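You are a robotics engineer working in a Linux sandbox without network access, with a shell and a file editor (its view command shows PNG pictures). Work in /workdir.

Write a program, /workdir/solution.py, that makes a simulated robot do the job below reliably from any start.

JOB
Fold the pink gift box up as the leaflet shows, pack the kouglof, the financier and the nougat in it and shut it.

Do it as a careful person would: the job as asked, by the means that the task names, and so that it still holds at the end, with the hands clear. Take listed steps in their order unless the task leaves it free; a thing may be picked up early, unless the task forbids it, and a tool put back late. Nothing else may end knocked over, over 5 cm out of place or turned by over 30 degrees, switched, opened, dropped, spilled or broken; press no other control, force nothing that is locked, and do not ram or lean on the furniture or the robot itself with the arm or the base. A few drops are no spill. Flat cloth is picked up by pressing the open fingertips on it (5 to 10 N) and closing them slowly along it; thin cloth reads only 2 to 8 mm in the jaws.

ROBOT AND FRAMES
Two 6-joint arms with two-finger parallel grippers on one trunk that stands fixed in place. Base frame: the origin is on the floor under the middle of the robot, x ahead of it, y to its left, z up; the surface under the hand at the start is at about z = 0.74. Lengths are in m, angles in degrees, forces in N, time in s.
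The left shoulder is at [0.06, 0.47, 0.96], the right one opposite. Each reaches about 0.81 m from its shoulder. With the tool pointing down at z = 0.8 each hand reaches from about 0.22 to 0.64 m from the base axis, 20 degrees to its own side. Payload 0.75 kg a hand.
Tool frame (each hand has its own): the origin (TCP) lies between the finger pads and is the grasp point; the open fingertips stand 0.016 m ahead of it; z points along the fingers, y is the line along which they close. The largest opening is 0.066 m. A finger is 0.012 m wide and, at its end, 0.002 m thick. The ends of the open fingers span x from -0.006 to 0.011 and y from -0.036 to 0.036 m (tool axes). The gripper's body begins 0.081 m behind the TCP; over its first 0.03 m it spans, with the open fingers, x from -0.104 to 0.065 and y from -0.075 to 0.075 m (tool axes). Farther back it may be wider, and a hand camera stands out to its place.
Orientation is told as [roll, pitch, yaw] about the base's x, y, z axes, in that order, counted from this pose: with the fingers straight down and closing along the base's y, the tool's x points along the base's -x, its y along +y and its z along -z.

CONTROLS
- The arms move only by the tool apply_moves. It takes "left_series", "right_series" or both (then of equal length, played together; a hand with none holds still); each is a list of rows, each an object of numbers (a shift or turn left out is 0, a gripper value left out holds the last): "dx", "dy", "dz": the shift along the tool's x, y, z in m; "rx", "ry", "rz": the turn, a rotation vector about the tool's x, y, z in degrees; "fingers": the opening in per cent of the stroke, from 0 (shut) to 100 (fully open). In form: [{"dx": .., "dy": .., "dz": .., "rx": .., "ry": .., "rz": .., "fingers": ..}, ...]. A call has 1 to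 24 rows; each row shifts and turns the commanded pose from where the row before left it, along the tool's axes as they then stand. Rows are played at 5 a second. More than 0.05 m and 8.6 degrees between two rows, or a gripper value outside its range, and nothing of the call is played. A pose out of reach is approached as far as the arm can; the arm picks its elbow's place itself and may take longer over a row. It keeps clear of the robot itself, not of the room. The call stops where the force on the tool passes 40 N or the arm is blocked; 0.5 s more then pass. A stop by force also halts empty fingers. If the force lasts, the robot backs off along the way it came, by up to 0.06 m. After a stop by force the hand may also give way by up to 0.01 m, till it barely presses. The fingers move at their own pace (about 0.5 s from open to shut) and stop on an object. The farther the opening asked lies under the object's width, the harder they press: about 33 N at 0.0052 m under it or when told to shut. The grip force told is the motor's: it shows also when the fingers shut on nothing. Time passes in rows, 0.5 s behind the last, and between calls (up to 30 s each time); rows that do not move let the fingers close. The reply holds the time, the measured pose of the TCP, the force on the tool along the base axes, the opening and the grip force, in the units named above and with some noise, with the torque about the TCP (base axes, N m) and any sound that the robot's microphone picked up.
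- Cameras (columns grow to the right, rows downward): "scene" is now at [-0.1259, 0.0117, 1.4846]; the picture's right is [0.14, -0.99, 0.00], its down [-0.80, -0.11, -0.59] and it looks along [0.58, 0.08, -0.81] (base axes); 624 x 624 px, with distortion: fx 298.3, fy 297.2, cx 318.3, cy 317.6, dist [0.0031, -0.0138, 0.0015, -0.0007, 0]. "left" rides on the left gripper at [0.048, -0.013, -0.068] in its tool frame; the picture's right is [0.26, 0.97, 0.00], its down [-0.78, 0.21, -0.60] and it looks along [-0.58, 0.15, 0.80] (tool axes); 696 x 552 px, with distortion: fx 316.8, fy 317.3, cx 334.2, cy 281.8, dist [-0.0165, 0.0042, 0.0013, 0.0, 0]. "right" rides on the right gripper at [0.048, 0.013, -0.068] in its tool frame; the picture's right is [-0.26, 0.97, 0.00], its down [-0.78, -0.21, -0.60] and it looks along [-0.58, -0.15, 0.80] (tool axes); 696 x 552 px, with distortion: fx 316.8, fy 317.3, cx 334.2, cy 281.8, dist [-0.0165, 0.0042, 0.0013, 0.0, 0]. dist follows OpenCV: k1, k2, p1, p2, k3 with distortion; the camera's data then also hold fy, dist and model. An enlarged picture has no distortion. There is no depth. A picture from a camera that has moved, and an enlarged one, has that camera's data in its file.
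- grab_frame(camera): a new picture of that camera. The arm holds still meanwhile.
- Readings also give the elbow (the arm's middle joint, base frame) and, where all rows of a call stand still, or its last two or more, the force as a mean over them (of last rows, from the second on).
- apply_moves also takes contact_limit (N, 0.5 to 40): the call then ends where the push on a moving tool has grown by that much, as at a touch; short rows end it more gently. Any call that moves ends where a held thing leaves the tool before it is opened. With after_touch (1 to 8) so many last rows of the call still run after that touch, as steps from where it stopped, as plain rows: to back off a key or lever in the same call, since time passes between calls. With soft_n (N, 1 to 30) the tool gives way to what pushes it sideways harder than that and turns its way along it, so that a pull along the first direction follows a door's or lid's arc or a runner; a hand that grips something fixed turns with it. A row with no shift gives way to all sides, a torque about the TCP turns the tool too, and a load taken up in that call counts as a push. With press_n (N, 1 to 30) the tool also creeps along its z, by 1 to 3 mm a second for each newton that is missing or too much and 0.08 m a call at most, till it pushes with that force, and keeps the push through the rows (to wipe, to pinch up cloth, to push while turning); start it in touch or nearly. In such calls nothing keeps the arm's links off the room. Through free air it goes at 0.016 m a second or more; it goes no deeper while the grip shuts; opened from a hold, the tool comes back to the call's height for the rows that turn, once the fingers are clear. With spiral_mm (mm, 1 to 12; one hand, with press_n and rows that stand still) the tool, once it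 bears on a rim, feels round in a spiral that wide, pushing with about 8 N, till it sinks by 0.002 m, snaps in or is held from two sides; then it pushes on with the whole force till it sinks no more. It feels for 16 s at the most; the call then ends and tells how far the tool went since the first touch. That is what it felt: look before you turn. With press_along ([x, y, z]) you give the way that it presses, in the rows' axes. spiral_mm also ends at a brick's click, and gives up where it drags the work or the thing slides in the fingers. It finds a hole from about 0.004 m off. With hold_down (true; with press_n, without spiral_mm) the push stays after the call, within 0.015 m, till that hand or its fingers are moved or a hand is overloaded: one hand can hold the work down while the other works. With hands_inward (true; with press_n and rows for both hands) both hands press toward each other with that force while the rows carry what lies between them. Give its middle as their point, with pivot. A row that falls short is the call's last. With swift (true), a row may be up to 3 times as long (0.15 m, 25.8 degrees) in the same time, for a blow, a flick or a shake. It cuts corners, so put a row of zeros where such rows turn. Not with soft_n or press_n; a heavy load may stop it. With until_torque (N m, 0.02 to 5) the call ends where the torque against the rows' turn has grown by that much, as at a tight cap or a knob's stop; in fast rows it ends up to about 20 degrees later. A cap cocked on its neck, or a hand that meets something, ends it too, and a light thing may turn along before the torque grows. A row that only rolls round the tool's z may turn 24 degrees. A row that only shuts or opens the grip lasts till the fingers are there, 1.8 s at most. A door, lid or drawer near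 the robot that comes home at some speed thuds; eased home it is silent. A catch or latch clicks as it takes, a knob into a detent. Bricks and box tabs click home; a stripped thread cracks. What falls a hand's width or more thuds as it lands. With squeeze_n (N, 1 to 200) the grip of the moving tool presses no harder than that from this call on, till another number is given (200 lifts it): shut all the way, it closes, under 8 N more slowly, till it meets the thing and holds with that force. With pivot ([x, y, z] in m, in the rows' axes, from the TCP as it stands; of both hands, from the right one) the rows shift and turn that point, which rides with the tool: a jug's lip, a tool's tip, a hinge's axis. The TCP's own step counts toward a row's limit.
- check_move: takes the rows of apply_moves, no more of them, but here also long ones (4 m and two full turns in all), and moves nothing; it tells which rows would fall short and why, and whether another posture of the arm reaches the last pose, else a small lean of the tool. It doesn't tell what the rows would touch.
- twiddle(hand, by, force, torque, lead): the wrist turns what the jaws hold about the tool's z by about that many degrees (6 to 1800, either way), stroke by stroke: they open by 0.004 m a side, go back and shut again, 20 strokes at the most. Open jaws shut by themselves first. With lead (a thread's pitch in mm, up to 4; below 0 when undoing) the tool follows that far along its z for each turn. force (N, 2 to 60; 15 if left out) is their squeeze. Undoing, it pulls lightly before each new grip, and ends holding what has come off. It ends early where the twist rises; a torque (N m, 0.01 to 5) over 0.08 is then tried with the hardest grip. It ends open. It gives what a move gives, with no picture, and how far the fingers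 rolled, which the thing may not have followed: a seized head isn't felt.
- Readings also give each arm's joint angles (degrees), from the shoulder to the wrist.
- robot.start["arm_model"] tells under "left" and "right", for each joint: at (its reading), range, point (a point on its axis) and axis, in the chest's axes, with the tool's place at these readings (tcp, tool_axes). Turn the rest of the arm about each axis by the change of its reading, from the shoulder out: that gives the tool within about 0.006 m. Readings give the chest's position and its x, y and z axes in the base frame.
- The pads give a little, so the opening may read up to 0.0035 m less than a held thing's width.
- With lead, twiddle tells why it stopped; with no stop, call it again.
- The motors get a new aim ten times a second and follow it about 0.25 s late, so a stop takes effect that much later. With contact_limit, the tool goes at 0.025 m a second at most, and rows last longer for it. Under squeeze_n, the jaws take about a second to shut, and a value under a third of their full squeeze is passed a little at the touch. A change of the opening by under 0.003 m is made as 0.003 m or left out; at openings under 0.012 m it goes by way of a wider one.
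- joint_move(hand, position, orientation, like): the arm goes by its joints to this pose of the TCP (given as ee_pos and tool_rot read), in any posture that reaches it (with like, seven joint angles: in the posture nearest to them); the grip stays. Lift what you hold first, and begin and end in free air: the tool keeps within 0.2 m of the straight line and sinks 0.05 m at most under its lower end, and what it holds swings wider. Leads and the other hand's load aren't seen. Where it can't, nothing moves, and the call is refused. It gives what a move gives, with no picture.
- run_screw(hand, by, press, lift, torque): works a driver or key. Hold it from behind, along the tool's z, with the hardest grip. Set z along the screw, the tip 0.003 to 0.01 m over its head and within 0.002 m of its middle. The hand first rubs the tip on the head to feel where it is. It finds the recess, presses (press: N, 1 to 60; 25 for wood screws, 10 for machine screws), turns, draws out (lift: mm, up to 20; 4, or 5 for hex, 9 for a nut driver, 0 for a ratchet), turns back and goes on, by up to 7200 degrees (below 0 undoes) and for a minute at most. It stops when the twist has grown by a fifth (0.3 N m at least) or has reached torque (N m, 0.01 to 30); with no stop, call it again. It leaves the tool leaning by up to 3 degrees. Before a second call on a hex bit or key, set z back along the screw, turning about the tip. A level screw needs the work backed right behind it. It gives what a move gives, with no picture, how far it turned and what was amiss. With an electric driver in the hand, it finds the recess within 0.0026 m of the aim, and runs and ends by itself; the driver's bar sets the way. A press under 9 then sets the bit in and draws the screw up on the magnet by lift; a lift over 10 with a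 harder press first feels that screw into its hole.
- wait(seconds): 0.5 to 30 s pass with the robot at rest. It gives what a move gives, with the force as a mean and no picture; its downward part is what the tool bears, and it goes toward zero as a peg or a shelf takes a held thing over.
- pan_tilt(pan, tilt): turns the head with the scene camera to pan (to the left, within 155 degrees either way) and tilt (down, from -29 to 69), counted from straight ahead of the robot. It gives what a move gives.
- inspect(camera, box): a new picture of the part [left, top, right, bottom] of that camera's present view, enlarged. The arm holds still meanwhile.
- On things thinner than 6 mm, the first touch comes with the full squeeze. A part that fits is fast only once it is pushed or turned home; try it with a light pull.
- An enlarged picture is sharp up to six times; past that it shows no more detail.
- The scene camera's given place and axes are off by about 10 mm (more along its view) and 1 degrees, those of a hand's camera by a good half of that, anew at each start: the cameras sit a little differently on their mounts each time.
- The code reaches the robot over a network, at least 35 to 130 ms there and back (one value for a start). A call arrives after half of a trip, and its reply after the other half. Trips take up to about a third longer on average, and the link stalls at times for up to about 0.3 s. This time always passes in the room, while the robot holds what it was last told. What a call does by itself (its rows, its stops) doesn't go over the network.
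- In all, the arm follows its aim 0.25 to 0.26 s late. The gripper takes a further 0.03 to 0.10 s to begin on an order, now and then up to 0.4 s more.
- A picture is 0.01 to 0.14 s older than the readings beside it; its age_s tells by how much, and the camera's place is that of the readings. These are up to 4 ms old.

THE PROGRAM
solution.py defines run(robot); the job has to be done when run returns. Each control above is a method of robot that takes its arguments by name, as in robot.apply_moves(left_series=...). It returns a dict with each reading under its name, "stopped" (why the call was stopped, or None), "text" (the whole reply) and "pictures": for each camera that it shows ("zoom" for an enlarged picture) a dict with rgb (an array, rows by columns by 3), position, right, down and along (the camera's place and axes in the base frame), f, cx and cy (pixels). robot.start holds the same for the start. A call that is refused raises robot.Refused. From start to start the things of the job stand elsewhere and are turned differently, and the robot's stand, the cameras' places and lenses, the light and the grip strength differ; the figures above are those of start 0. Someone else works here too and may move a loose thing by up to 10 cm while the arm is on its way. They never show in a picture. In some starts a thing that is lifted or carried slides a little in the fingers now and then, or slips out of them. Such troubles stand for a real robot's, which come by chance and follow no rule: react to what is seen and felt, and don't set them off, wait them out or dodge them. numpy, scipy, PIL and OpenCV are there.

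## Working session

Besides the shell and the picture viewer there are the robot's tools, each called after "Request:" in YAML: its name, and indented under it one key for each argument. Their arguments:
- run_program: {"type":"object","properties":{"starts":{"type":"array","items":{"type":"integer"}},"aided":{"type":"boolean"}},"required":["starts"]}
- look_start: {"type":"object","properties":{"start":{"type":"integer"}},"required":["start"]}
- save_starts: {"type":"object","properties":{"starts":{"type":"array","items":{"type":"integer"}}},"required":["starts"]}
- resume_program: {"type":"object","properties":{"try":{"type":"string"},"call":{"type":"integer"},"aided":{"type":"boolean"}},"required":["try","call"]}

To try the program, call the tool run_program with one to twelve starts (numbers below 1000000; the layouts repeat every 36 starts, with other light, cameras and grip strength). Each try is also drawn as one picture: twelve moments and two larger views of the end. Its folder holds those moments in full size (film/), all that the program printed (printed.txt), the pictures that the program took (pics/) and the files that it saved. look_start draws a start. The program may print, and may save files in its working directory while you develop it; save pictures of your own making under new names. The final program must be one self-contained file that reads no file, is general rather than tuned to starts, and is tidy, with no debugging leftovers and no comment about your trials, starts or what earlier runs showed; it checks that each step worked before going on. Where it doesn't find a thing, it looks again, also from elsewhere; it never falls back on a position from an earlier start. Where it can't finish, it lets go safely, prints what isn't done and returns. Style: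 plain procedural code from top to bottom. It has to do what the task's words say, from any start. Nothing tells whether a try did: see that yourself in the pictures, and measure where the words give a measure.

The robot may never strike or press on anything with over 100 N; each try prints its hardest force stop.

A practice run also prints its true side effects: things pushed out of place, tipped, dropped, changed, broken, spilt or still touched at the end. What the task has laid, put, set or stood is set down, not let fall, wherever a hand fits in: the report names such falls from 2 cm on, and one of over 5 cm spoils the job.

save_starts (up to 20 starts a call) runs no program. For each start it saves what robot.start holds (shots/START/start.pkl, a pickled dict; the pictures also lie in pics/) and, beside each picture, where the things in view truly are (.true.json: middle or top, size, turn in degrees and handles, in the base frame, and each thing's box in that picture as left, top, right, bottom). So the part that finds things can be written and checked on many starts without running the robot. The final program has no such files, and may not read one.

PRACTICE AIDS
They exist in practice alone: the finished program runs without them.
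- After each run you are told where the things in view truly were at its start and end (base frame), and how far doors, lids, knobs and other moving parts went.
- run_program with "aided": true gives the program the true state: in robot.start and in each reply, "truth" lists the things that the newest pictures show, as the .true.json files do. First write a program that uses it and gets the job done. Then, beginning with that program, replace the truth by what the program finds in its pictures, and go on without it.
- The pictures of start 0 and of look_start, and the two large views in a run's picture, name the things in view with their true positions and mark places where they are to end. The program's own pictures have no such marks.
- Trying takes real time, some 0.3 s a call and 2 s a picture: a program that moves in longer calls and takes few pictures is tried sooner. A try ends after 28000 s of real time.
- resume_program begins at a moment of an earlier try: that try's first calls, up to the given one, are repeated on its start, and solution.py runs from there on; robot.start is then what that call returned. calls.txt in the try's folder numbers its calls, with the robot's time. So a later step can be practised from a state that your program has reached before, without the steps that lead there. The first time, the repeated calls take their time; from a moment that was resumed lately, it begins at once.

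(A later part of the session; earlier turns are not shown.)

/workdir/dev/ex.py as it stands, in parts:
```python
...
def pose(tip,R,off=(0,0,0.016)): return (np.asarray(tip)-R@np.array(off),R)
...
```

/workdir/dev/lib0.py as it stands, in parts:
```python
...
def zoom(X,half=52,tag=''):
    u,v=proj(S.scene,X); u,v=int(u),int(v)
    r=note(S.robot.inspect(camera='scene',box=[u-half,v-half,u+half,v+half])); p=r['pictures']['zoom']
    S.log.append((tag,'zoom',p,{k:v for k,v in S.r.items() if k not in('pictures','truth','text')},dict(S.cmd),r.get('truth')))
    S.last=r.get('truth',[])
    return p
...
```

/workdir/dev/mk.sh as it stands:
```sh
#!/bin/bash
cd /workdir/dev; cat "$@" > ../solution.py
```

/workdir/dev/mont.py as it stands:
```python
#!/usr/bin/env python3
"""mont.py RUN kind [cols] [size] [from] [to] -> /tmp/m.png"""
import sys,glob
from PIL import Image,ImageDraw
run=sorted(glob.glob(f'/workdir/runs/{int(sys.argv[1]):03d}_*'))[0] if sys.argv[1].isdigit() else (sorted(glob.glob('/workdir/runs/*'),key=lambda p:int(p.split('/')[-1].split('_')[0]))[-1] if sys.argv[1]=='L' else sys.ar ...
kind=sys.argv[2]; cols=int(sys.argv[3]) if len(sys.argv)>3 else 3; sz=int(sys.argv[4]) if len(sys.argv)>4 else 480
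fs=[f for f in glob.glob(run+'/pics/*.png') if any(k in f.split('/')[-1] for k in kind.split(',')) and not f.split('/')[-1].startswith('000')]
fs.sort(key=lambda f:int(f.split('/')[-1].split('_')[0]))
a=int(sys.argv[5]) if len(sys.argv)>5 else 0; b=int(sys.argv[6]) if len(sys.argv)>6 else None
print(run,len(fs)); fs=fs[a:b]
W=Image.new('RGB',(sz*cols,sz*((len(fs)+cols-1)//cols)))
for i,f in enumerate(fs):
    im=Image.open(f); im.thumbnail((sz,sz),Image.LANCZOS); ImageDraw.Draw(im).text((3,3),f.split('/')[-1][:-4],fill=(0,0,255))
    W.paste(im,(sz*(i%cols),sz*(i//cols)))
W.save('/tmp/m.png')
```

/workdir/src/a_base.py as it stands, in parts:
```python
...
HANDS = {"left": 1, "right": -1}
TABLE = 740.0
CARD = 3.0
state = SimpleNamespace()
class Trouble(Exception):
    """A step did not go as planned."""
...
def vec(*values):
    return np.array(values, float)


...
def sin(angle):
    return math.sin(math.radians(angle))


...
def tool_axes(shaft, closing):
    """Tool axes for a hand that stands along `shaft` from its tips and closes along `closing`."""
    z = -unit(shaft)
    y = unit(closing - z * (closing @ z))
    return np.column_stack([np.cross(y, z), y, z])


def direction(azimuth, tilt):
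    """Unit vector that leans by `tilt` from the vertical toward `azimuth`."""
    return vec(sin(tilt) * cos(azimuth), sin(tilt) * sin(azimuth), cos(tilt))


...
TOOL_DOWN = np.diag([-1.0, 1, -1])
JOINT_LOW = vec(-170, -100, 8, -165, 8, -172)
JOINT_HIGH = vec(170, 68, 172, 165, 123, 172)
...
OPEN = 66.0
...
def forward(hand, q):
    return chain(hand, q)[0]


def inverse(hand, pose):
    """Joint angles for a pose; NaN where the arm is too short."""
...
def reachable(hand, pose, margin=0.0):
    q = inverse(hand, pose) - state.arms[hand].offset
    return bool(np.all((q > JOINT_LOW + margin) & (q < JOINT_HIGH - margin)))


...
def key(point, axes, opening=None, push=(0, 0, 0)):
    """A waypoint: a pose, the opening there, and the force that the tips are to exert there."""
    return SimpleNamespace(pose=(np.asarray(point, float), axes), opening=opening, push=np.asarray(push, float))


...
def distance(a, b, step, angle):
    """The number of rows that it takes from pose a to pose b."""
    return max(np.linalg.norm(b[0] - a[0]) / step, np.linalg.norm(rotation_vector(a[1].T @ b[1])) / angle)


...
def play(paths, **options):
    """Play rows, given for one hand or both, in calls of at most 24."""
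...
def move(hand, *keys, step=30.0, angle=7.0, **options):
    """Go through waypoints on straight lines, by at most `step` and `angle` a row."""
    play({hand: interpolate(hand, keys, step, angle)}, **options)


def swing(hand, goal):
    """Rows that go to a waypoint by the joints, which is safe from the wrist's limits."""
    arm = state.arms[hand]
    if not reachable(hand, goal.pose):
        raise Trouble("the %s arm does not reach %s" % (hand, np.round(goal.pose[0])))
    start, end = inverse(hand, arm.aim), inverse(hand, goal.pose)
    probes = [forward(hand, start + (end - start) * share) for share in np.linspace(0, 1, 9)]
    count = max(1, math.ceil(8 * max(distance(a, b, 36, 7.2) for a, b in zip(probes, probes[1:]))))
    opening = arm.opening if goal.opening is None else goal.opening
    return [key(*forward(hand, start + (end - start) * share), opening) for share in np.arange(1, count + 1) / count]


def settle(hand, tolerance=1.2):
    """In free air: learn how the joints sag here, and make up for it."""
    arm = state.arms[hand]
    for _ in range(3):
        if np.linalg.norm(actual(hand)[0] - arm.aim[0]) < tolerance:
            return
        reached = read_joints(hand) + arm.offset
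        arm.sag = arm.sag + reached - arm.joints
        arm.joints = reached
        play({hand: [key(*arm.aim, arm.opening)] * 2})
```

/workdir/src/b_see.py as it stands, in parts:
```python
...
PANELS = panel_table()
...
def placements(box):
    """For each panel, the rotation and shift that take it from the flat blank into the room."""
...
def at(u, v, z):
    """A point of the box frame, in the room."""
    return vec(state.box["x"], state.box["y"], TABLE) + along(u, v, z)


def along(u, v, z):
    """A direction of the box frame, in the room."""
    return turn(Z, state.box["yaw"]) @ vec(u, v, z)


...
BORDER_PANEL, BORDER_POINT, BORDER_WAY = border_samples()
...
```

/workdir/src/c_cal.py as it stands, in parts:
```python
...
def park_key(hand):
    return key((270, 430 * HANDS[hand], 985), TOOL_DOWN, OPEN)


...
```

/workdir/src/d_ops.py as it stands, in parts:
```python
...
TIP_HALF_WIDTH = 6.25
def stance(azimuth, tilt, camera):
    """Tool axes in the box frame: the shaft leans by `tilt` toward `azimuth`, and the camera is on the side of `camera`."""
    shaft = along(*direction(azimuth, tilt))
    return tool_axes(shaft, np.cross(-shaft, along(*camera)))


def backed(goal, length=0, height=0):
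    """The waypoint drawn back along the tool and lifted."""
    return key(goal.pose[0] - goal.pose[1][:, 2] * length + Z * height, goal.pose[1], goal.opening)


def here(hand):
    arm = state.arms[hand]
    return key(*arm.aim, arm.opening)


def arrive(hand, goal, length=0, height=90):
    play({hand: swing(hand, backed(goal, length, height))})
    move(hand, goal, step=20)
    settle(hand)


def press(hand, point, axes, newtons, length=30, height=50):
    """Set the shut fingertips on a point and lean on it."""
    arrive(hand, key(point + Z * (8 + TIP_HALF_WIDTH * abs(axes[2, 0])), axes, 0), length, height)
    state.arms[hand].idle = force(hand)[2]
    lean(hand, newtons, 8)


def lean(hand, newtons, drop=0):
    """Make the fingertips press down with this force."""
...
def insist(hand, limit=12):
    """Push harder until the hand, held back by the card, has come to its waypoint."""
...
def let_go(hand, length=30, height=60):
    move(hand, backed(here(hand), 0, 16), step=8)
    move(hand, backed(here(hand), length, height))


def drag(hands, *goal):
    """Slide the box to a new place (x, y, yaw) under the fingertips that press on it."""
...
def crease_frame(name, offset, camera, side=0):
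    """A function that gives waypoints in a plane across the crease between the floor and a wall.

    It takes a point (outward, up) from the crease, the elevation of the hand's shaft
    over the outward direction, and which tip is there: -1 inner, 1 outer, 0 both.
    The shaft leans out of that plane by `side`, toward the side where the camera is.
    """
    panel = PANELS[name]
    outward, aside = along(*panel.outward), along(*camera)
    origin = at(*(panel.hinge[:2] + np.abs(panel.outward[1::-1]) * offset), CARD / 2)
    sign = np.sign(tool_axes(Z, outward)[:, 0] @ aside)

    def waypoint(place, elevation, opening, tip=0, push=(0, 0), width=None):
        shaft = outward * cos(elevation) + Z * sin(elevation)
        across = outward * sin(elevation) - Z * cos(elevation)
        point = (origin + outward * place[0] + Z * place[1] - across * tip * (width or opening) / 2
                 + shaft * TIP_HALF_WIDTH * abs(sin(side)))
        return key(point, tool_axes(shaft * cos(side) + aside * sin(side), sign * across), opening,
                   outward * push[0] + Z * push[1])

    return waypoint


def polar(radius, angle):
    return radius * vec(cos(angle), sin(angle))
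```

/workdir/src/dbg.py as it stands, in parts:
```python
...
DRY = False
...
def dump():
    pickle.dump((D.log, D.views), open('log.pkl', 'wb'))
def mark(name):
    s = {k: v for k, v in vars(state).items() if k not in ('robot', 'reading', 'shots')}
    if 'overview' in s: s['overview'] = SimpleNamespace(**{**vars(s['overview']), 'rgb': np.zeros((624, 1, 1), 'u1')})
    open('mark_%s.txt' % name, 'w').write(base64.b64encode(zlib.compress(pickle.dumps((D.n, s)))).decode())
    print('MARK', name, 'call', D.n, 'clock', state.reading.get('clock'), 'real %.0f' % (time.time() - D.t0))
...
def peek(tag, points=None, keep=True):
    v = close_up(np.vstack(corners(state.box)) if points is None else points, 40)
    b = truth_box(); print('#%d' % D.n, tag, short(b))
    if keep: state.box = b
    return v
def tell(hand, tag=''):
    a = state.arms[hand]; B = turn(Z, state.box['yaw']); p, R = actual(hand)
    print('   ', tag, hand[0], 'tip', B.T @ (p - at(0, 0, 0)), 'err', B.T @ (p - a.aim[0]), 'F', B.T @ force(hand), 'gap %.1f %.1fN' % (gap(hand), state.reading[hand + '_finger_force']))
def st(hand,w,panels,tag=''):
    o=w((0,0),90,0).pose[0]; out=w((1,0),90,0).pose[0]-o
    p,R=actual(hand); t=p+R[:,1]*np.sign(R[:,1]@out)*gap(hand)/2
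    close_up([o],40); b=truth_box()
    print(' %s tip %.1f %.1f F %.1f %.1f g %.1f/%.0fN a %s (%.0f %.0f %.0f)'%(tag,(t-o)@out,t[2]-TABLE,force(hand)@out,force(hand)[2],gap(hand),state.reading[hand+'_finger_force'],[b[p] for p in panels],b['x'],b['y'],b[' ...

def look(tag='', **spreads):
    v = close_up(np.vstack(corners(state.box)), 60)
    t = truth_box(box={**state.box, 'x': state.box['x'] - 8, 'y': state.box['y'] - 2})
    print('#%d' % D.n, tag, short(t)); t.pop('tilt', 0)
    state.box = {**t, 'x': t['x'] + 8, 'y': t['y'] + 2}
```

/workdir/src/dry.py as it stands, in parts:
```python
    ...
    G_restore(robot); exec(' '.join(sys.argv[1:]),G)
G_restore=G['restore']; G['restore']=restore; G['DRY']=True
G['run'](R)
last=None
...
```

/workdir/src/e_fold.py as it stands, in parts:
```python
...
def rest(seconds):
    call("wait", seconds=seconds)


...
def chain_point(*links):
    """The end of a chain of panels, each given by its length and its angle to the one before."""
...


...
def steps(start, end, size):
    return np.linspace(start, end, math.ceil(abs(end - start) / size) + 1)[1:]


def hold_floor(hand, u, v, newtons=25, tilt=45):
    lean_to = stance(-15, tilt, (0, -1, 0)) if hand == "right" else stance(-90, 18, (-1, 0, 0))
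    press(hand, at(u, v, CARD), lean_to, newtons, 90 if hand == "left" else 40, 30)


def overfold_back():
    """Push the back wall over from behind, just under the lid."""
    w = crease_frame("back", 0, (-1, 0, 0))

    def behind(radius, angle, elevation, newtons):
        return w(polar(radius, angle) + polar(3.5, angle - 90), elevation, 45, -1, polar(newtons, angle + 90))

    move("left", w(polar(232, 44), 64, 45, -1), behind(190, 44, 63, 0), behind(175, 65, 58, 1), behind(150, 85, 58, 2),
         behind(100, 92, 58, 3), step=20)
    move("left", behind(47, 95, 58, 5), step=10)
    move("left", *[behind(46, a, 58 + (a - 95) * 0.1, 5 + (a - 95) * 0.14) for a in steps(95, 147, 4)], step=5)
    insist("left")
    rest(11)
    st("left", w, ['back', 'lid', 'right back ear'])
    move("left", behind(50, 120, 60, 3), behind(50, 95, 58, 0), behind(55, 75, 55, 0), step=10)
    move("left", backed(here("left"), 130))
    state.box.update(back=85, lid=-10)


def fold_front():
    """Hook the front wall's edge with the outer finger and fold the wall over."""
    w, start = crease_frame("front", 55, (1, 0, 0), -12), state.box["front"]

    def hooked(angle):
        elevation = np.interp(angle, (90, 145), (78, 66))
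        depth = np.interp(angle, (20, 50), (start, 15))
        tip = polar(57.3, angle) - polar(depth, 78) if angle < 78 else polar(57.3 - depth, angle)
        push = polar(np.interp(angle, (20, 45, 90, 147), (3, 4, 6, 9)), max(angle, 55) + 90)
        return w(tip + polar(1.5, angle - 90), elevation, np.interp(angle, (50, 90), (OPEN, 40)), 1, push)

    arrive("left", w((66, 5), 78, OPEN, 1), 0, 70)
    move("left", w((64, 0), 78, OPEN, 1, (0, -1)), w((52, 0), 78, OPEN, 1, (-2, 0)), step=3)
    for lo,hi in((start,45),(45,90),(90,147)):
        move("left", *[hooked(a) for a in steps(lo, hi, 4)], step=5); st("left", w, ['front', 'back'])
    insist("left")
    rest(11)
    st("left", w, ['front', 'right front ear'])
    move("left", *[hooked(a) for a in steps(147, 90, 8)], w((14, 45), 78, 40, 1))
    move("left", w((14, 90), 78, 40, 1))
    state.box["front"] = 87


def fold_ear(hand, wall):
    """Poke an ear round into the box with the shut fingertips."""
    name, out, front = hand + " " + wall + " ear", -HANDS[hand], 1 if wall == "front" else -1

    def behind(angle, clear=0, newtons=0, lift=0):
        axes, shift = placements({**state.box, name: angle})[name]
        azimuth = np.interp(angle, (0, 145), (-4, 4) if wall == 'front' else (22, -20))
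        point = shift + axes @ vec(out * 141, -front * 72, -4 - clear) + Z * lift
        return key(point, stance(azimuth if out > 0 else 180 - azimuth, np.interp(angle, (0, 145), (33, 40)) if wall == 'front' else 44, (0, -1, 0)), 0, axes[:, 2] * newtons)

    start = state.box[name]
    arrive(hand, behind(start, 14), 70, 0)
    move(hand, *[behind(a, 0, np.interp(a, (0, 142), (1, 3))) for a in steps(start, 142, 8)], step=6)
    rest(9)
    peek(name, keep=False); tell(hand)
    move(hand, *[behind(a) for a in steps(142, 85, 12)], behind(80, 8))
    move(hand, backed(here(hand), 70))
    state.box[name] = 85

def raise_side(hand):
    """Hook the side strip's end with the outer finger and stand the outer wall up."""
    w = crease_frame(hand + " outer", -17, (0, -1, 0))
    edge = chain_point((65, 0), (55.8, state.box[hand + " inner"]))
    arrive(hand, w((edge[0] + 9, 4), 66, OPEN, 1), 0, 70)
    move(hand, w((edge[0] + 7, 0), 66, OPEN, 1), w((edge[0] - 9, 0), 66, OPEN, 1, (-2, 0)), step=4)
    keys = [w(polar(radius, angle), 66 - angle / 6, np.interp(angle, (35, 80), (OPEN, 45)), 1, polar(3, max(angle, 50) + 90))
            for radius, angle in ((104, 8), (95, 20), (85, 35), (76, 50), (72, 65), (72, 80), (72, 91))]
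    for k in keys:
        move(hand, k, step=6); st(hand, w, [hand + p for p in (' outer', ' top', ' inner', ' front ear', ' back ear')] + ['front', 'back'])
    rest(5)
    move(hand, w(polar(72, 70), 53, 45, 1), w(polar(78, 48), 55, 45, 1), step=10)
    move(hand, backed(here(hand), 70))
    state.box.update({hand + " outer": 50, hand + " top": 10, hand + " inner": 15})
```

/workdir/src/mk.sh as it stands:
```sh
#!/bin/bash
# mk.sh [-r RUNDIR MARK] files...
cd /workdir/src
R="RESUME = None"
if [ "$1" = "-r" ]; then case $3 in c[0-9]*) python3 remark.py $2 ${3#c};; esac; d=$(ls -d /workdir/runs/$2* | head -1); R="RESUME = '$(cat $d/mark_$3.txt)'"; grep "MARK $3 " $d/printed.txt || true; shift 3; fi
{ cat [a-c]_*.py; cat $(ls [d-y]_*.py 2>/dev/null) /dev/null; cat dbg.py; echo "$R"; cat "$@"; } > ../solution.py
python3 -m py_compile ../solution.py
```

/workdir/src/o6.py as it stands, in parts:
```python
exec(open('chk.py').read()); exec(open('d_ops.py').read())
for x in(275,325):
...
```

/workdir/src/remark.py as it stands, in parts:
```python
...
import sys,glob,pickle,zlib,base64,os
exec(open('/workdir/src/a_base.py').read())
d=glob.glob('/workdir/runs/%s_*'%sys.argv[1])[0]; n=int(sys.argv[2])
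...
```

```bash
cd /workdir/src; cat > cz_room.py <<'E'


# ---------------------------------------------------------------- room for the hands

HAND_BLOCKS = np.array([((-34, -75, -116), (27, 75, -97)), ((-108, -21, -151), (-34, 21, -112)),
                        ((28, -23, -100), (66, 23, -60)), ((-35, -35, -250), (35, 35, -116)),
                        ((-25, -30, -97), (22, 30, -60))], float)
HAND_POINTS = np.concatenate([list(itertools.product(*[np.linspace(a, b, 2 + int((b - a) / 22)) for a, b in zip(*block)]))
                              for block in HAND_BLOCKS] + [[(0, 0, -depth) for depth in range(20, 60, 10)]])
PLATFORM = vec(170, 833)  # the front and the top of the robot's stand


def panel_points(number, panel, spacing=9):
    outline = panel.outline[:, :2].astype(np.float32)
    grid = itertools.product(*[np.arange(low + 4, high, spacing) for low, high in zip(outline.min(0), outline.max(0))])
    inside = [(u, v, CARD / 2) for u, v in grid if cv2.pointPolygonTest(outline, (float(u), float(v)), False) > 0]
    return np.array(inside + list(BORDER_POINT[BORDER_PANEL == number]))


PANEL_POINTS = {name: panel_points(number, panel) for number, (name, panel) in enumerate(PANELS.items())}


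def box_points(folds=None, ignore=()):
    placed = placements({**state.box, **(folds or {})})
    return np.concatenate([PANEL_POINTS[name] @ axes.T + shift for name, (axes, shift) in placed.items()
                           if name not in ignore])


def hand_points(pose):
    return pose[0] + HAND_POINTS @ pose[1].T


def distance_to_hand(waypoint, points, tips=0):
    """How near the points come to the hand, leaving out the fingers' last `tips` mm."""
    local = (points - waypoint.pose[0]) @ waypoint.pose[1]
    depth, opening = -local[:, 2], OPEN if waypoint.opening is None else waypoint.opening
    taper = np.clip(depth, 0, 71)
    fingers = np.column_stack([np.abs(local[:, 0] + taper / 20) - TIP_HALF_WIDTH - 0.31 * taper,
                               np.abs(np.abs(local[:, 1]) - opening / 2 - 1 - taper / 5) - 1 - taper / 5,
                               np.maximum(tips - depth, depth - 97)])
    outside = np.concatenate([np.maximum(HAND_BLOCKS[:4, :1] - local, local - HAND_BLOCKS[:4, 1:]), [fingers]])
    return np.min(np.linalg.norm(np.maximum(outside, 0), axis=2) + np.minimum(outside.max(2), 0))


def margins(hand, waypoint, cloud, tips):
    """What is left to the joints' limits and to all that the hand might hit; 15 is ample."""
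    q = np.nan_to_num(inverse(hand, waypoint.pose) - state.arms[hand].offset, nan=-200)
    body = hand_points(waypoint.pose)
    other = hand_points(state.arms["left" if hand == "right" else "right"].aim)
    return np.r_[np.minimum(q - JOINT_LOW, JOINT_HIGH - q) * (1, 2, 1, 1, 1, 1),
                 np.maximum(body[:, 0] - PLATFORM[0], body[:, 2] - PLATFORM[1]).min() - 8,
                 body[:, 2].min() - TABLE - 5,
                 distance_to_hand(waypoint, np.concatenate([other, state.obstacles])) - 12,
                 distance_to_hand(waypoint, cloud, tips) * 1.2]


def strain(hand, waypoints, cloud, tips=22):
    """Zero for waypoints with ample room; it grows as they come near a limit or a thing."""
    least = np.min([margins(hand, waypoint, cloud, tips) for waypoint in waypoints], axis=0)
    return np.sum(np.maximum(15 - least, 0) ** 2) + 1000 * np.any(least[:6] < 0)


def easiest(hand, plan, *choices, ignore=(), folds=None):
    """The choices for which plan(*choices) gives the waypoints with the most room; earlier ones are preferred."""
    cloud = box_points(folds, ignore)
    options = list(itertools.product(*choices))
    strains = [strain(hand, plan(*option), cloud) + 8 * rank / len(options) for rank, option in enumerate(options)]
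    best = options[int(np.argmin(strains))]
    note(hand, best, np.min([margins(hand, k, cloud, 22) for k in plan(*best)], axis=0))
    return best


def travel(hand, goal):
    """Go to a waypoint through free air, over whatever is in the way."""
    start, cloud, routes = here(hand), box_points(), []
    for rise, toward in ((0, 0), (0, 40), (40, 0), (50, 50), (100, 0), (100, 100), (150, 60), (170, 170), (230, 0)):
        top = max(start.pose[0][2], goal.pose[0][2]) + rise
        ends = [key(k.pose[0] + Z * (top - k.pose[0][2]) * (rise > 0) + vec(-0.3, 0.4 * HANDS[hand], 0) * toward
                    * (k.pose[0][0] > 300), k.pose[1], goal.opening) for k in (start, goal)]
        if all(reachable(hand, k.pose) for k in (*ends, goal)):
            rows = [row for a, b in zip([start] + ends, ends + [goal]) for row in joint_rows(hand, a, b)]
            routes.append((strain(hand, rows, cloud, 0) + 2 * len(rows), len(routes), rows))
    if not routes:
        raise Trouble("the %s arm does not reach %s" % (hand, np.round(goal.pose[0])))
    rows = min(routes)[2]
    note(hand, ("travel", min(routes)[1]), np.min([margins(hand, k, cloud, 0) for k in rows], axis=0))
    play({hand: rows})
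E
python3 - <<'E'
s=open('a_base.py').read()
a=s.index("def swing("); b=s.index("def settle(")
s=s[:a]+'''def joint_rows(hand, first, last):
    """Rows that go from one waypoint to another by the joints, which is safe from the wrist's limits."""
    start, end = inverse(hand, first.pose), inverse(hand, last.pose)
    probes = [forward(hand, start + (end - start) * share) for share in np.linspace(0, 1, 9)]
    count = math.ceil(8 * max(distance(a, b, 36, 7.2) for a, b in zip(probes, probes[1:])) - 1e-3)
    opening = state.arms[hand].opening if last.opening is None else last.opening
    return [key(*forward(hand, start + (end - start) * i / count), opening) for i in range(1, count + 1)]


def here(hand):
    arm = state.arms[hand]
    return key(*arm.aim, arm.opening)


def swing(hand, goal):
    if not reachable(hand, goal.pose):
        raise Trouble("the %s arm does not reach %s" % (hand, np.round(goal.pose[0])))
    return joint_rows(hand, here(hand), goal) or [goal]


'''+s[b:]
s=s.replace("JOINT_LOW = vec(-170, -100, 8, -165, 8, -172)","JOINT_LOW = vec(-170, -100, 8, -165, 4, -172)")
open('a_base.py','w').write(s)
s=open('d_ops.py').read()
s=s.replace('''def here(hand):
    arm = state.arms[hand]
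    return key(*arm.aim, arm.opening)


''','')
s=s.replace("    play({hand: swing(hand, backed(goal, length, height))})\n","    travel(hand, backed(goal, length, height))\n")
s=s.replace('''    shaft = along(*direction(azimuth, tilt))
    return tool_axes(shaft, np.cross(-shaft, along(*camera)))''','''    shaft = along(*direction(azimuth, tilt))
    return tool_axes(shaft, np.cross(-shaft, along(*direction(camera, 90))))''').replace("and the camera is on the side of `camera`","and the camera is toward the azimuth `camera`")
open('d_ops.py','w').write(s)
s=open('mk.sh').read()
s=s.replace("[a-c]_*.py","[a-c]_*.py cz_room.py")
open('mk.sh','w').write(s)
s=open('dbg.py').read()
s+='''
MN=['q1','q2','q3','q4','q5','q6','plat','table','other','box']
def note(hand,best,m):
    bad=' '.join('%s %.0f'%(n,v) for n,v in zip(MN,m) if v<(9 if best[0]!='travel' else 4))
    if bad or (DRY and best[0]!='travel'): print('   plan',hand[0],*[np.round(b).tolist() if not isinstance(b,str) else b for b in best],'|',bad)
_restore=restore
def restore(robot):
    _restore(robot)
    if not hasattr(state,'obstacles'): state.obstacles=np.array([(700+0.2*z,y,TABLE+z) for y in range(-20,330,15) for z in range(0,280,15)],float)
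'''
open('dbg.py','w').write(s)

s=open('e_fold.py').read()
a=s.index("def hold_floor("); b=s.index("def overfold_back(")
s=s[:a]+'''def hold_floor(hand, u, v, newtons, azimuths, tilts, cameras, folds=None):
    """Press the box on the table at a point of its floor."""
    point = at(u, v, CARD + 3)
    axes = stance(*easiest(hand, lambda *how: [key(point, stance(*how), 0)], azimuths, tilts, cameras, folds=folds))
    press(hand, at(u, v, CARD), axes, newtons, 70, 10)


'''+s[b:]
a=s.index("def fold_front("); b=s.index("def raise_side(")
s=s[:a]+'''def fold_front():
    """Hook the front wall's edge with the outer finger and fold the wall over."""
    start = state.box["front"]

    def plan(offset, side):
        w = crease_frame("front", offset, (1, 0, 0), side)

        def hooked(angle):
            depth = np.interp(angle, (20, 50), (start, 15))
            tip = polar(57.3, angle) - polar(depth, 78) if angle < 78 else polar(57.3 - depth, angle)
            return w(tip + polar(1.5, angle - 90), np.interp(angle, (90, 145), (78, 66)),
                     np.interp(angle, (50, 90), (OPEN, 40)), 1,
                     polar(np.interp(angle, (20, 45, 90, 147), (3, 4, 6, 9)), max(angle, 55) + 90))

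        return [w((66, 5), 78, OPEN, 1), w((64, 0), 78, OPEN, 1, (0, -1)), w((52, 0), 78, OPEN, 1, (-2, 0)),
                *[hooked(angle) for angle in steps(start, 147, 4)]]

    keys = plan(*easiest("left", lambda *how: plan(*how)[::4], (55, 45, 35), (-8, 0, -16, 8, -24), ignore=["front"]))
    arrive("left", keys[0], 0, 70)
    move("left", *keys[1:3], step=3)
    w = crease_frame("front", 0, (1, 0, 0))
    for part in (keys[3:10], keys[10:22], keys[22:]):
        move("left", *part, step=5); st("left", w, ['front', 'back'])
    insist("left")
    rest(11)
    st("left", w, ['front', 'right front ear'])
    move("left", *[key(*k.pose, k.opening) for k in keys[-2:-18:-3]])
    move("left", backed(here("left"), 40))
    state.box["front"] = 87


def fold_ear(hand, wall):
    """Poke an ear round into the box with the shut fingertips."""
    name, out, front = hand + " " + wall + " ear", -HANDS[hand], 1 if wall == "front" else -1
    start = state.box[name]

    def behind(angle, how, clear=0, newtons=0):
        axes, shift = placements({**state.box, name: angle})[name]
        azimuth, swerve, tilt, camera = how
        azimuth = front * (swerve * angle / 140 - azimuth)
        return key(shift + axes @ vec(out * 141, -front * 72, -4 - clear),
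                   stance(azimuth if out > 0 else 180 - azimuth, tilt, camera), 0, axes[:, 2] * newtons)

    how = easiest(hand, lambda *how: [behind(start, how, 14)] + [behind(angle, how) for angle in (50, 100, 140)],
                  (10, -5, 25), (25, 0, 50), (30, 38, 46, 20), range(0, 360, 45), ignore=[name])
    arrive(hand, behind(start, how, 14), 60, 0)
    move(hand, *[behind(a, how, 0, np.interp(a, (0, 140), (1, 3))) for a in steps(start, 140, 8)], step=6)
    rest(9)
    peek(name, keep=False); tell(hand)
    move(hand, *[behind(a, how) for a in steps(140, 85, 12)], behind(80, how, 8))
    move(hand, backed(here(hand), 60))
    state.box[name] = 85


'''+s[b:]
open('e_fold.py','w').write(s)
E
cat > t12.py <<'E'
def run(robot):
    try:
        restore(robot); hand='left'
        hold_floor('right',135,5,27,(-15,0,-30),(30,36,42,47),(-90,)); fold_front(); look(); mark('front')
        let_go('right',80,20); hold_floor('left',-30,0,25,(-90,180,-135),(8,14,20),(0,)); look(); mark('hl')
        for wall in('front','back'): fold_ear('right',wall); look()
        mark('ears')
        raise_side('right'); look(); mark('raised')
    except Trouble as e: print('TROUBLE',e)
    finally: dump()
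E
sed -i "s/^G_restore=G\['restore'\]; G\['restore'\]=restore/G_restore=G['restore']; G['restore']=restore/" dry.py
./mk.sh -r 051 fs t12.py; for p in "385,250,-108" "350,250,-100" "390,130,-95"; do echo == $p;  python3 dry.py "state.box.update(zip(('x','y','yaw'),($p)))" | grep -v '^$'; done
```

```text
MARK fs call 256 clock 385.4 real 204
== 385,250,-108
   plan r -15 30 -90 | 
   plan l 45 -24 | 
   plan l -90 8 0 | 
   plan r -5 0 38 270 | 
   plan r 10 25 46 315 | 
== 350,250,-100
   plan r -15 30 -90 | 
   plan l 35 -24 | plat -4
   plan l -90 8 0 | 
   plan r -5 0 30 90 | q2 6
   plan r -5 0 46 225 | 
run:1100 fold_front:971 arrive:767 l: rail-plat 2;
run:1100 fold_front:972 l: rail-plat 2;
run:1102 fold_ear:999 r: joint 2 [  66.   66.   40.   13.   47. -111.] [311. 174. 763.];
run:1102 fold_ear:1002 r: joint 4 [  66.   64.   43.   13.   45. -112.] [314. 168. 764.];
== 390,130,-95
   plan r -15 30 -90 | 
   plan l 35 -16 | 
   plan l -90 8 0 | 
   plan r 10 25 46 225 | 
   plan r -5 0 46 225 | 
```

```bash
cd /workdir/src; BOX=1 python3 dry.py | grep -v '^$'
```

```text
   plan r -15 30 -90 | 
   plan l 45 -24 | 
   plan l -90 8 0 | 
   plan r -5 0 46 225 | 
   plan r -5 0 46 225 | q2 5
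run:1100 fold_front:972 l: tips-front -0;
run:1100 fold_front:975 l: tips-front -1;
run:1102 fold_ear:998 arrive:767 r: tips-right front ear 1;
run:1102 fold_ear:999 r: tips-right front ear -1; fing-right front ear 1;
run:1102 fold_ear:1002 r: fing-right front ear 6; tips-right front ear 7;
run:1102 fold_ear:998 arrive:767 r: tips-right back ear -1;
run:1102 fold_ear:999 r: tips-right back ear -1; joint 2 [54. 66. 46. 32. 28. 77.] [439. 148. 768.];
run:1102 fold_ear:1002 r: joint 4 [54. 64. 50. 34. 26. 75.] [435. 144. 768.];
run:1104 raise_side:1012 r: tips-right inner -1;
run:1104 raise_side:1016 r: tips-right inner -1;
```

```bash
cd /workdir/src; sed -i 's/behind(start, how, 14)/behind(start, how, 17)/g' e_fold.py; ./mk.sh -r 051 fs t12.py
```

```text
MARK fs call 256 clock 385.4 real 204
```

Request:
resume_program:
  try: "051_start8"
  call: 256
  aided: true

```text
start 8: the program ran to its end; ended at 524 s after 77 calls; force stops 0; side effects: wj parcel is still touched; picture: runs/052_start8/film.png
truly, at the start (base frame, m): pink gift box middle [0.377, 0.146, 0.741], turned -91.0 degrees; kouglof middle [0.586, -0.151, 0.755], turned 110.0 degrees; pink gift box inside top [0.381, 0.146, 0.743], turned -91.0 degrees; financier middle [0.51, -0.178, 0.753], turned 110.0 degrees; nougat middle [0.435, -0.205, 0.754], turned 110.0 degrees; pink gift box front wall middle [0.297, 0.148, 0.741], turned to 0.0 degrees (shut 90.0, open 0.0); pink gift box right front ear middle [0.295, 0.021, 0.741], turned to -0.0 degrees (shut 90.0, open 0.0); pink gift box back wall middle [0.458, 0.145, 0.741], turned to -0.0 degrees (shut 90.0, open 0.0); pink gift box left front ear middle [0.3, 0.275, 0.741], turned to -0.0 degrees (shut 90.0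, open 0.0); pink gift box right outer wall middle [0.374, 0.009, 0.741], turned to -0.0 degrees (shut 90.0, open 0.0); pink gift box right inner wall middle [0.373, -0.055, 0.741], turned to 0.0 degrees (shut 90.0, open 0.0); pink gift box left outer wall middle [0.38, 0.284, 0.741], turned to -0.0 degrees (shut 90.0, open 0.0); pink gift box right wall top middle [0.374, -0.023, 0.741], turned to -0.0 degrees (shut 90.0, open 0.0); pink gift box right back ear middle [0.454, 0.018, 0.741], turned to 0.0 degrees (shut 90.0, open 0.0); pink gift box left wall top middle [0.38, 0.316, 0.741], turned to -0.0 degrees (shut 90.0, open 0.0); pink gift box left back ear middle [0.458, 0.272, 0.741], turned to 0.0 degrees (shut 90.0, open 0.0)
truly, at the end (base frame, m): pink gift box middle [0.423, 0.231, 0.741], turned -102.0 degrees; kouglof middle [0.586, -0.151, 0.755], turned 110.0 degrees; pink gift box inside top [0.427, 0.23, 0.743], turned -102.0 degrees; financier middle [0.51, -0.178, 0.753], turned 110.0 degrees; nougat middle [0.435, -0.205, 0.754], turned 110.0 degrees; pink gift box front wall middle [0.367, 0.243, 0.77], turned to 79.0 degrees (shut 90.0, open 0.0); pink gift box back wall middle [0.481, 0.218, 0.769], turned to 73.2 degrees (shut 90.0, open 0.0); pink gift box right inner wall middle [0.388, 0.07, 0.809], turned to 38.1 degrees (shut 90.0, open 0.0); pink gift box left outer wall middle [0.452, 0.365, 0.742], turned to 0.1 degrees (shut 90.0, open 0.0); pink gift box right wall top middle [0.389, 0.078, 0.78], turned to 1.4 degrees (shut 90.0, open 0.0); pink gift box left front ear middle [0.389, 0.368, 0.768], turned to -13.5 degrees (shut 90.0, open 0.0); pink gift box left back ear middle [0.515, 0.34, 0.766], turned to -20.9 degrees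 (shut 90.0, open 0.0); pink gift box lid middle [0.522, 0.209, 0.834], turned to -24.9 degrees (shut 90.0, open 0.0); pink gift box left wall top middle [0.459, 0.397, 0.742], turned to -0.2 degrees (shut 90.0, open 0.0); pink gift box right outer wall middle [0.395, 0.103, 0.76], turned to 38.4 degrees (shut 90.0, open 0.0); pink gift box right front ear middle [0.367, 0.136, 0.773], turned to 91.3 degrees (shut 90.0, open 0.0)
truly, parts that move: pink gift box front wall turns from 90 (shut) to 0 (open) degrees: 0 at the start, 0 to 148.8 on the way, 79 at the end; pink gift box right front ear turns from 90 (shut) to 0 (open) degrees: -0 at the start, -38.2 to 153.9 on the way, 91.3 at the end; pink gift box back wall turns from 90 (shut) to 0 (open) degrees: -0 at the start, -0 to 78.5 on the way, 73.2 at the end; pink gift box left front ear turns from 90 (shut) to 0 (open) degrees: -0 at the start, -29.4 to 0.1 on the way, -13.5 at the end; pink gift box right outer wall turns from 90 (shut) to 0 (open) degrees: -0 at the start, -0 to 71.5 on the way, 38.4 at the end; pink gift box right inner wall turns from 90 (shut) to 0 (open) degrees: 0 at the start, 0 to 62.5 on the way, 38.1 at the end; pink gift box left outer wall turns from 90 (shut) to 0 (open) degrees: -0 at the start, -0.1 to 0.4 on the way, 0.1 at the end; pink gift box right wall top turns from 90 (shut) to 0 (open) degrees: -0 at the start, -0 to 14 on the way, 1.4 at the end
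  tip 41.9 24.0 F 3.8 -5.2 g 65.9/0N a [38.9, 77.3] (418 232 -101)
  tip 1.6 44.6 F 7.6 1.1 g 40.7/3N a [87.4, 77.6] (421 231 -102)
  tip -31.4 29.8 F 8.2 17.2 g 39.9/0N a [140.9, 77.6] (421 231 -102)
  tip -35.0 25.2 F 8.7 11.7 g 40.2/2N a [148.8, -29.4] (422 231 -102)
#279  (422 231 -102.0) front 89, back 78, lid -25, flap 14, lfe -14, lbe -21, li 20, rfe -14, rbe -21, ri 20
MARK front call 279 clock 432.6 real 172
#287  (422 230 -102.0) front 89, back 78, lid -25, flap 14, lfe -14, lbe -21, li 20, rfe -14, rbe -21, ri 20
MARK hl call 287 clock 442.7 real 183
#295 right front ear (422 231 -102.0) front 79, back 78, lid -25, flap 14, lfe -14, lbe -21, li 20, rfe 154, rbe -21, ri 20
     r tip [ 77.7 -37.3  20.8] err [ -3.8 -12.4  -1.8] F [ 4.3 -0.2  0.8] gap 0.0 20.1N
#298  (422 231 -102.0) front 79, back 78, lid -25, flap 14, lfe -14, lbe -21, li 20, rfe 91, rbe -21, ri 20
   plan r -5 0 46 225 | q2 5
#306 right back ear (423 231 -102.0) front 79, back 73, lid -25, flap 14, lfe -14, lbe -21, li 20, rfe 91, rbe 141, ri 20
     r tip [81.3 34.7 33.1] err [-0.2  5.3  5.8] F [ 4.2 -2.9  2.2] gap 0.0 20.8N
#309  (423 231 -102.0) front 79, back 73, lid -25, flap 14, lfe -14, lbe -21, li 20, rfe 91, rbe 84, ri 20
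MARK ears call 309 clock 495.7 real 287
  tip 101.1 15.4 F 1.0 -2.8 g 65.9/0N a [3.8, 3.4, 26.1, 91.3, 83.5, 79.0, 73.2] (423 231 -102)
  tip 88.7 32.2 F 0.8 -1.7 g 65.9/0N a [9.2, 6.8, 32.4, 91.3, 83.5, 79.0, 73.2] (423 231 -102)
  tip 67.2 55.9 F 8.2 0.5 g 65.9/0N a [21.3, 12.6, 43.2, 91.3, 83.5, 79.0, 73.2] (423 231 -102)
  tip 45.9 66.1 F 7.4 1.5 g 60.8/1N a [31.5, 14.0, 60.3, 91.3, 83.5, 79.0, 73.2] (423 231 -102)
  tip 25.8 75.0 F 7.8 2.1 g 51.2/0N a [48.3, 12.9, 61.5, 91.3, 83.5, 79.0, 73.2] (423 231 -102)
  tip 9.3 79.1 F 6.8 2.2 g 45.1/0N a [61.2, 12.3, 62.0, 91.3, 83.5, 79.0, 73.2] (423 231 -102)
  tip -4.1 79.5 F 7.1 2.8 g 44.9/0N a [70.6, 12.2, 62.5, 91.3, 83.5, 79.0, 73.2] (423 231 -102)
#333  (423 231 -102.0) front 79, back 73, lid -25, flap 14, lfe -14, lbe -21, li 20, rfe 91, rbe 84, ro 38, ri 38
MARK raised call 333 clock 523.4 real 344
```

```bash
cd /workdir/src; python3 ../dev/mont.py 52 zoom 3 440 7 20; python3 - <<'E'
from PIL import Image
import glob
fs=sorted(glob.glob('/workdir/runs/052*/pics/*zoom.png'),key=lambda f:int(f.split('/')[-1].split('_')[0]))
W=Image.new('RGB',(1500,500))
for i,k in enumerate((9,15,-1)): W.paste(Image.open(fs[k]).resize((500,500)),(500*i,0))
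W.save('/tmp/m.png')
E
```

```text
/workdir/runs/052_start8 19
```

View /tmp/m.png

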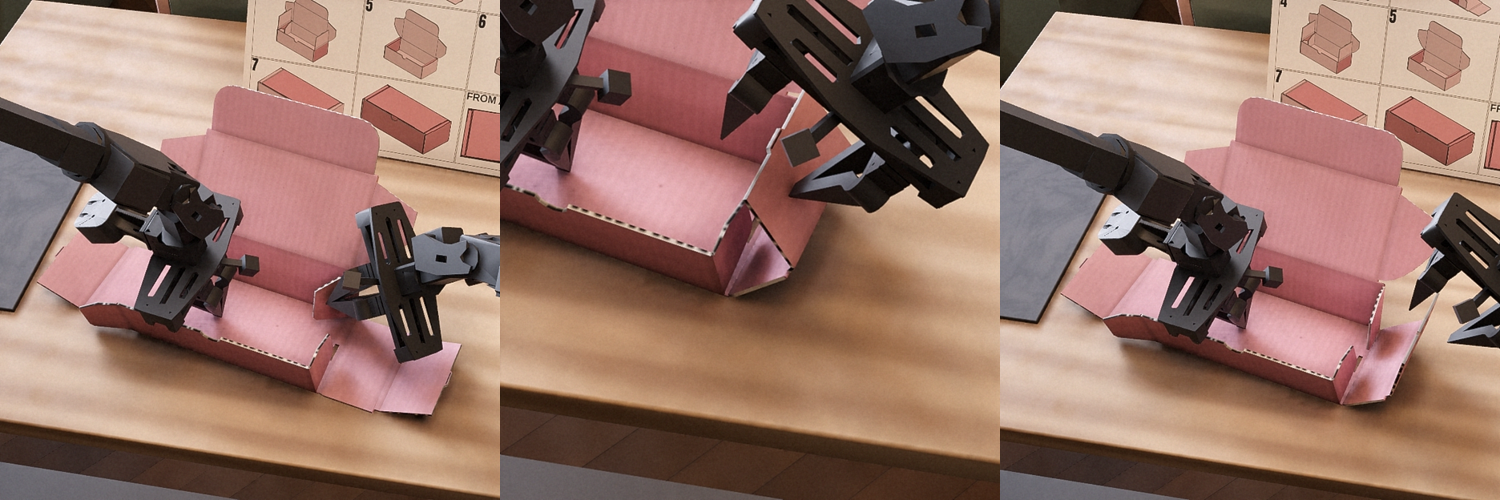

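```bash
cd /workdir/src; python3 - <<'E'
s=open('d_ops.py').read()
s=s.replace("outward, aside = along(*panel.outward), along(*camera)","outward, aside = along(*panel.outward), along(*direction(camera, 90))")
open('d_ops.py','w').write(s)
s=open('e_fold.py').read()
s=s.replace('(-1, 0, 0)','180').replace('(1, 0, 0)','0')
a=s.index("def raise_side(")
s=s[:a]+'''def side_frame(hand, plan):
    """The frame across a side wall's crease in which the hand has most room for plan(frame)."""
    def frame(camera, lean):
        return crease_frame(hand + " outer", -8 - lean / 3, camera, -lean * np.sign(camera))

    strip = [hand + part for part in (" outer", " top", " inner", " front ear", " back ear")]
    return frame(*easiest(hand, lambda *how: plan(frame(*how)), (90, -90), (8, 0, 16, 24, -8), ignore=strip))


def raise_side(hand):
    """Hook the side strip's end with the outer finger and bend the strip up."""
    edge = chain_point((65, 0), (55.8, state.box[hand + " inner"]))[0]

    def plan(w):
        return [w((edge + 9, 4), 66, OPEN, 1), w((edge + 7, 0), 66, OPEN, 1), w((edge - 9, 0), 66, OPEN, 1, (-2, 0))] + [
            w(polar(radius, angle), 66 - angle / 6, np.interp(angle, (35, 80), (OPEN, 45)), 1, polar(3, max(angle, 50) + 90))
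            for radius, angle in ((104, 8), (95, 20), (85, 35), (76, 50), (72, 65), (72, 80), (72, 91))]

    w = side_frame(hand, plan)
    keys = plan(w)
    arrive(hand, keys[0], 0, 60)
    move(hand, *keys[1:], step=6)
    rest(5)
    move(hand, w(polar(72, 70), 53, 45, 1), w(polar(80, 42), 55, 45, 1), step=10)
    move(hand, backed(here(hand), 70))
    state.box.update({hand + " outer": 38, hand + " top": 1, hand + " inner": 38})


def roll_over(hand):
    """Push the outer wall upright, roll the inner wall over the ears and squeeze its tab into the floor."""
    start = chain_point(*[(length, state.box[hand + part]) for length, part in ((58, " outer"), (7, " top"), (28, " inner"))])

    def plan(w):
        def rolled(angle, elevation):
            tip = vec(-6.9, 58.1) + polar(np.interp(angle, (180, 270), (34, 37)), angle) + polar(1.5, angle - 90)
            return w(tip, elevation, (1.5 - tip[0]) / sin(elevation), -1, polar(4, angle + 90) - (4, 0))

        return [w(start + (14, 0), 52, 53, -1), w(start + (-5, 2), 52, 53, -1, (-2, 0)), w((12, 80), 52, 53, -1, (-4, 0)),
                w((-13, 76), 52, 53, -1, (-4, -1)), w((-32, 68), 54, 51, -1, (-4, -2)),
                *[rolled(*pair) for pair in ((180, 57), (200, 68), (220, 79), (240, 86), (258, 90))]]

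    w = side_frame(hand, plan)
    keys = plan(w)
    arrive(hand, keys[0], 50, 0)
    for k in keys[1:]:
        move(hand, k, step=5, angle=4); st(hand, w, [hand + p for p in (' outer', ' top', ' inner', ' front ear', ' back ear')] + ['front', 'back'])
    move(hand, *[w((-3.5, 21), 90, 0, 0, (0, -2))] * 3, squeeze_n=20)
    rest(2)
    st(hand, w, [hand + p for p in (' outer', ' top', ' inner', ' front ear', ' back ear')] + ['front', 'back'])
    move(hand, w((-3.5, 21), 90, 26), w((-3.5, 21), 90, 26), w((-3.5, 75), 90, 26), squeeze_n=200)
    state.box.update({hand + part: 90 for part in (" outer", " top", " inner")})
'''
open('e_fold.py','w').write(s)
E
cat > t13.py <<'E'
def run(robot):
    try:
        restore(robot)
        travel('right',park_key('right')); lean('left',17); drag(['left'],355,125,0); let_go('left',60,20); look('s4'); mark('s4')
        hold_floor('left',-65,0,22,(-90,180,-135),(8,14,20),(0,180)); roll_over('right'); look(); mark('rolled')
        let_go('left',60,20); hold_floor('right',30,0,25,(0,-45,-90),(8,14,20,26),(180,0,-90,90)); look(); mark('hr')
        for wall in('front','back'): fold_ear('left',wall); look()
        mark('lears'); raise_side('left'); look(); mark('lraised')
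        roll_over('left'); look(); let_go('right',60,20); mark('tray')
    except Trouble as e: print('TROUBLE',e)
    finally: dump()
E
./mk.sh -r 052 raised t13.py;  BOX=1 python3 dry.py | grep -v '^$'
```

```text
MARK raised call 333 clock 523.4 real 344
   plan l -90 8 0 | 
   plan r -90 0 | 
   plan r 0 20 180 | 
   plan r travel 1 | other 1
   plan l 10 25 30 0 | 
   plan l -5 0 46 270 | 
   plan l 90 8 | 
   plan l -90 8 | 
run:1138 roll_over:1052 r: tips-right inner -1; tips-right top 3; fing-right inner -1; cam-right inner -1; tips-right front ear 4; rail-right inner 8; tips-right back ear 8;
run:1138 roll_over:1053 r: tips-right front ear -1;
run:1138 roll_over:1056 r: tips-right front ear 5; tips-right back ear 7;
run:1140 fold_ear:998 arrive:767 l: tips-left front ear 4;
run:1140 fold_ear:999 l: tips-left front ear -1;
run:1140 fold_ear:998 arrive:767 l: tips-left back ear -1;
run:1140 fold_ear:999 l: tips-left back ear -1;
run:1141 raise_side:1028 l: tips-left inner -1;
run:1142 roll_over:1052 l: tips-left inner -1; tips-left top 4; fing-left inner -1; cam-left inner 0; tips-left front ear -1; rail-left inner 8;
run:1142 roll_over:1053 l: tips-left front ear -1;
run:1142 roll_over:1056 l: tips-left front ear 0;
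```

Request:
resume_program:
  try: "052_start8"
  call: 333
  aided: true

```text
start 8: the program ran to its end; ended at 563 s after 31 calls; force stops 0; side effects: wj parcel is still touched; wj parcel right side is still touched; wj parcel right inner is still touched; picture: runs/053_start8/film.png
truly, at the start (base frame, m): pink gift box middle [0.377, 0.146, 0.741], turned -91.0 degrees; kouglof middle [0.586, -0.151, 0.755], turned 110.0 degrees; pink gift box inside top [0.381, 0.146, 0.743], turned -91.0 degrees; financier middle [0.51, -0.178, 0.753], turned 110.0 degrees; nougat middle [0.435, -0.205, 0.754], turned 110.0 degrees; pink gift box front wall middle [0.297, 0.148, 0.741], turned to 0.0 degrees (shut 90.0, open 0.0); pink gift box right front ear middle [0.295, 0.021, 0.741], turned to -0.0 degrees (shut 90.0, open 0.0); pink gift box back wall middle [0.458, 0.145, 0.741], turned to -0.0 degrees (shut 90.0, open 0.0); pink gift box left front ear middle [0.3, 0.275, 0.741], turned to -0.0 degrees (shut 90.0, open 0.0); pink gift box right outer wall middle [0.374, 0.009, 0.741], turned to -0.0 degrees (shut 90.0, open 0.0); pink gift box right inner wall middle [0.373, -0.055, 0.741], turned to 0.0 degrees (shut 90.0, open 0.0); pink gift box left outer wall middle [0.38, 0.284, 0.741], turned to -0.0 degrees (shut 90.0, open 0.0); pink gift box right wall top middle [0.374, -0.023, 0.741], turned to -0.0 degrees (shut 90.0, open 0.0); pink gift box right back ear middle [0.454, 0.018, 0.741], turned to 0.0 degrees (shut 90.0, open 0.0); pink gift box left wall top middle [0.38, 0.316, 0.741], turned to -0.0 degrees (shut 90.0, open 0.0); pink gift box left back ear middle [0.458, 0.272, 0.741], turned to 0.0 degrees (shut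 90.0, open 0.0)
truly, at the end (base frame, m): pink gift box middle [0.35, 0.127, 0.741], turned -101.0 degrees; kouglof middle [0.586, -0.151, 0.755], turned 110.0 degrees; pink gift box inside top [0.354, 0.126, 0.743], turned -101.0 degrees; financier middle [0.51, -0.178, 0.753], turned 110.0 degrees; nougat middle [0.435, -0.205, 0.754], turned 110.0 degrees; pink gift box right inner wall middle [0.333, 0.038, 0.782], turned to 128.0 degrees (shut 90.0, open 0.0); pink gift box right wall top middle [0.33, 0.022, 0.803], turned to 18.6 degrees (shut 90.0, open 0.0); pink gift box right outer wall middle [0.33, 0.021, 0.771], turned to 90.4 degrees (shut 90.0, open 0.0); pink gift box right front ear middle [0.296, 0.031, 0.773], turned to 90.6 degrees (shut 90.0, open 0.0); pink gift box right back ear middle [0.367, 0.017, 0.774], turned to 90.0 degrees (shut 90.0, open 0.0); pink gift box left outer wall middle [0.375, 0.262, 0.742], turned to 0.0 degrees (shut 90.0, open 0.0); pink gift box left front ear middle [0.313, 0.263, 0.768], turned to -13.5 degrees (shut 90.0, open 0.0); pink gift box front wall middle [0.294, 0.138, 0.77], turned to 79.0 degrees (shut 90.0, open 0.0); pink gift box left back ear middle [0.439, 0.239, 0.766], turned to -20.9 degrees (shut 90.0, open 0.0); pink gift box back wall middle [0.408, 0.116, 0.77], turned to 74.9 degrees (shut 90.0, open 0.0); pink gift box left wall top middle [0.381, 0.294, 0.742], turned to -0.2 degrees (shut 90.0, open 0.0)
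truly, parts that move: pink gift box front wall turns from 90 (shut) to 0 (open) degrees: 0 at the start, 0 to 148.8 on the way, 79 at the end; pink gift box right front ear turns from 90 (shut) to 0 (open) degrees: -0 at the start, -38.2 to 153.9 on the way, 90.6 at the end; pink gift box back wall turns from 90 (shut) to 0 (open) degrees: -0 at the start, -0 to 78.2 on the way, 74.9 at the end; pink gift box left front ear turns from 90 (shut) to 0 (open) degrees: -0 at the start, -29.4 to -0 on the way, -13.5 at the end; pink gift box right outer wall turns from 90 (shut) to 0 (open) degrees: -0 at the start, -0 to 92 on the way, 90.4 at the end; pink gift box right inner wall turns from 90 (shut) to 0 (open) degrees: 0 at the start, 0 to 128 on the way, 128 at the end; pink gift box left outer wall turns from 90 (shut) to 0 (open) degrees: -0 at the start, -0 to 0.1 on the way, 0 at the end; pink gift box right wall top turns from 90 (shut) to 0 (open) degrees: -0 at the start, -0 to 18.6 on the way, 18.6 at the end
#337  (356 130 -101.0) front 79, back 75, lid -25, flap 14, lfe -14, lbe -21, li 20, rfe 91, rbe 83, ro 36, ri 38
#339  (351 126 -101.0) front 79, back 75, lid -25, flap 14, lfe -14, lbe -21, li 20, rfe 91, rbe 83, ro 36, ri 38
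#342 s4 (350 127 -101.0) front 79, back 75, lid -25, flap 14, lfe -14, lbe -21, li 20, rfe 91, rbe 83, ro 36, ri 38
MARK s4 call 342 clock 536.9 real 261
  tip 95.0 37.7 F 3.5 0.7 g 53.1/0N a [43.0, 1.4, 38.7, 91.2, 83.3, 79.0, 74.8] (350 127 -101)
  tip 51.0 51.2 F 4.2 1.1 g 52.9/0N a [72.3, 3.2, 44.3, 91.2, 83.4, 79.0, 74.8] (350 127 -101)
  tip 25.6 47.3 F 3.9 1.8 g 53.1/0N a [87.6, 4.6, 50.8, 91.2, 88.6, 79.0, 74.8] (350 127 -101)
  tip 6.3 41.1 F 6.1 2.9 g 49.8/0N a [91.9, 10.5, 69.8, 98.8, 96.2, 79.0, 74.8] (350 127 -101)
  tip 0.3 32.5 F 3.9 2.2 g 50.0/1N a [92.0, 12.6, 85.8, 99.7, 96.8, 79.0, 74.8] (350 127 -101)
  tip 0.2 31.4 F 4.7 4.0 g 42.6/1N a [91.9, 11.8, 105.0, 98.9, 96.2, 79.0, 74.8] (350 127 -101)
  tip 0.4 29.2 F 4.8 1.7 g 36.0/1N a [91.1, 10.2, 123.2, 94.1, 92.9, 79.0, 74.8] (350 127 -101)
TROUBLE a move was stopped: stopped in row 2 (right hand): the held thing left the tool; the commanded pose is now the measured one
```

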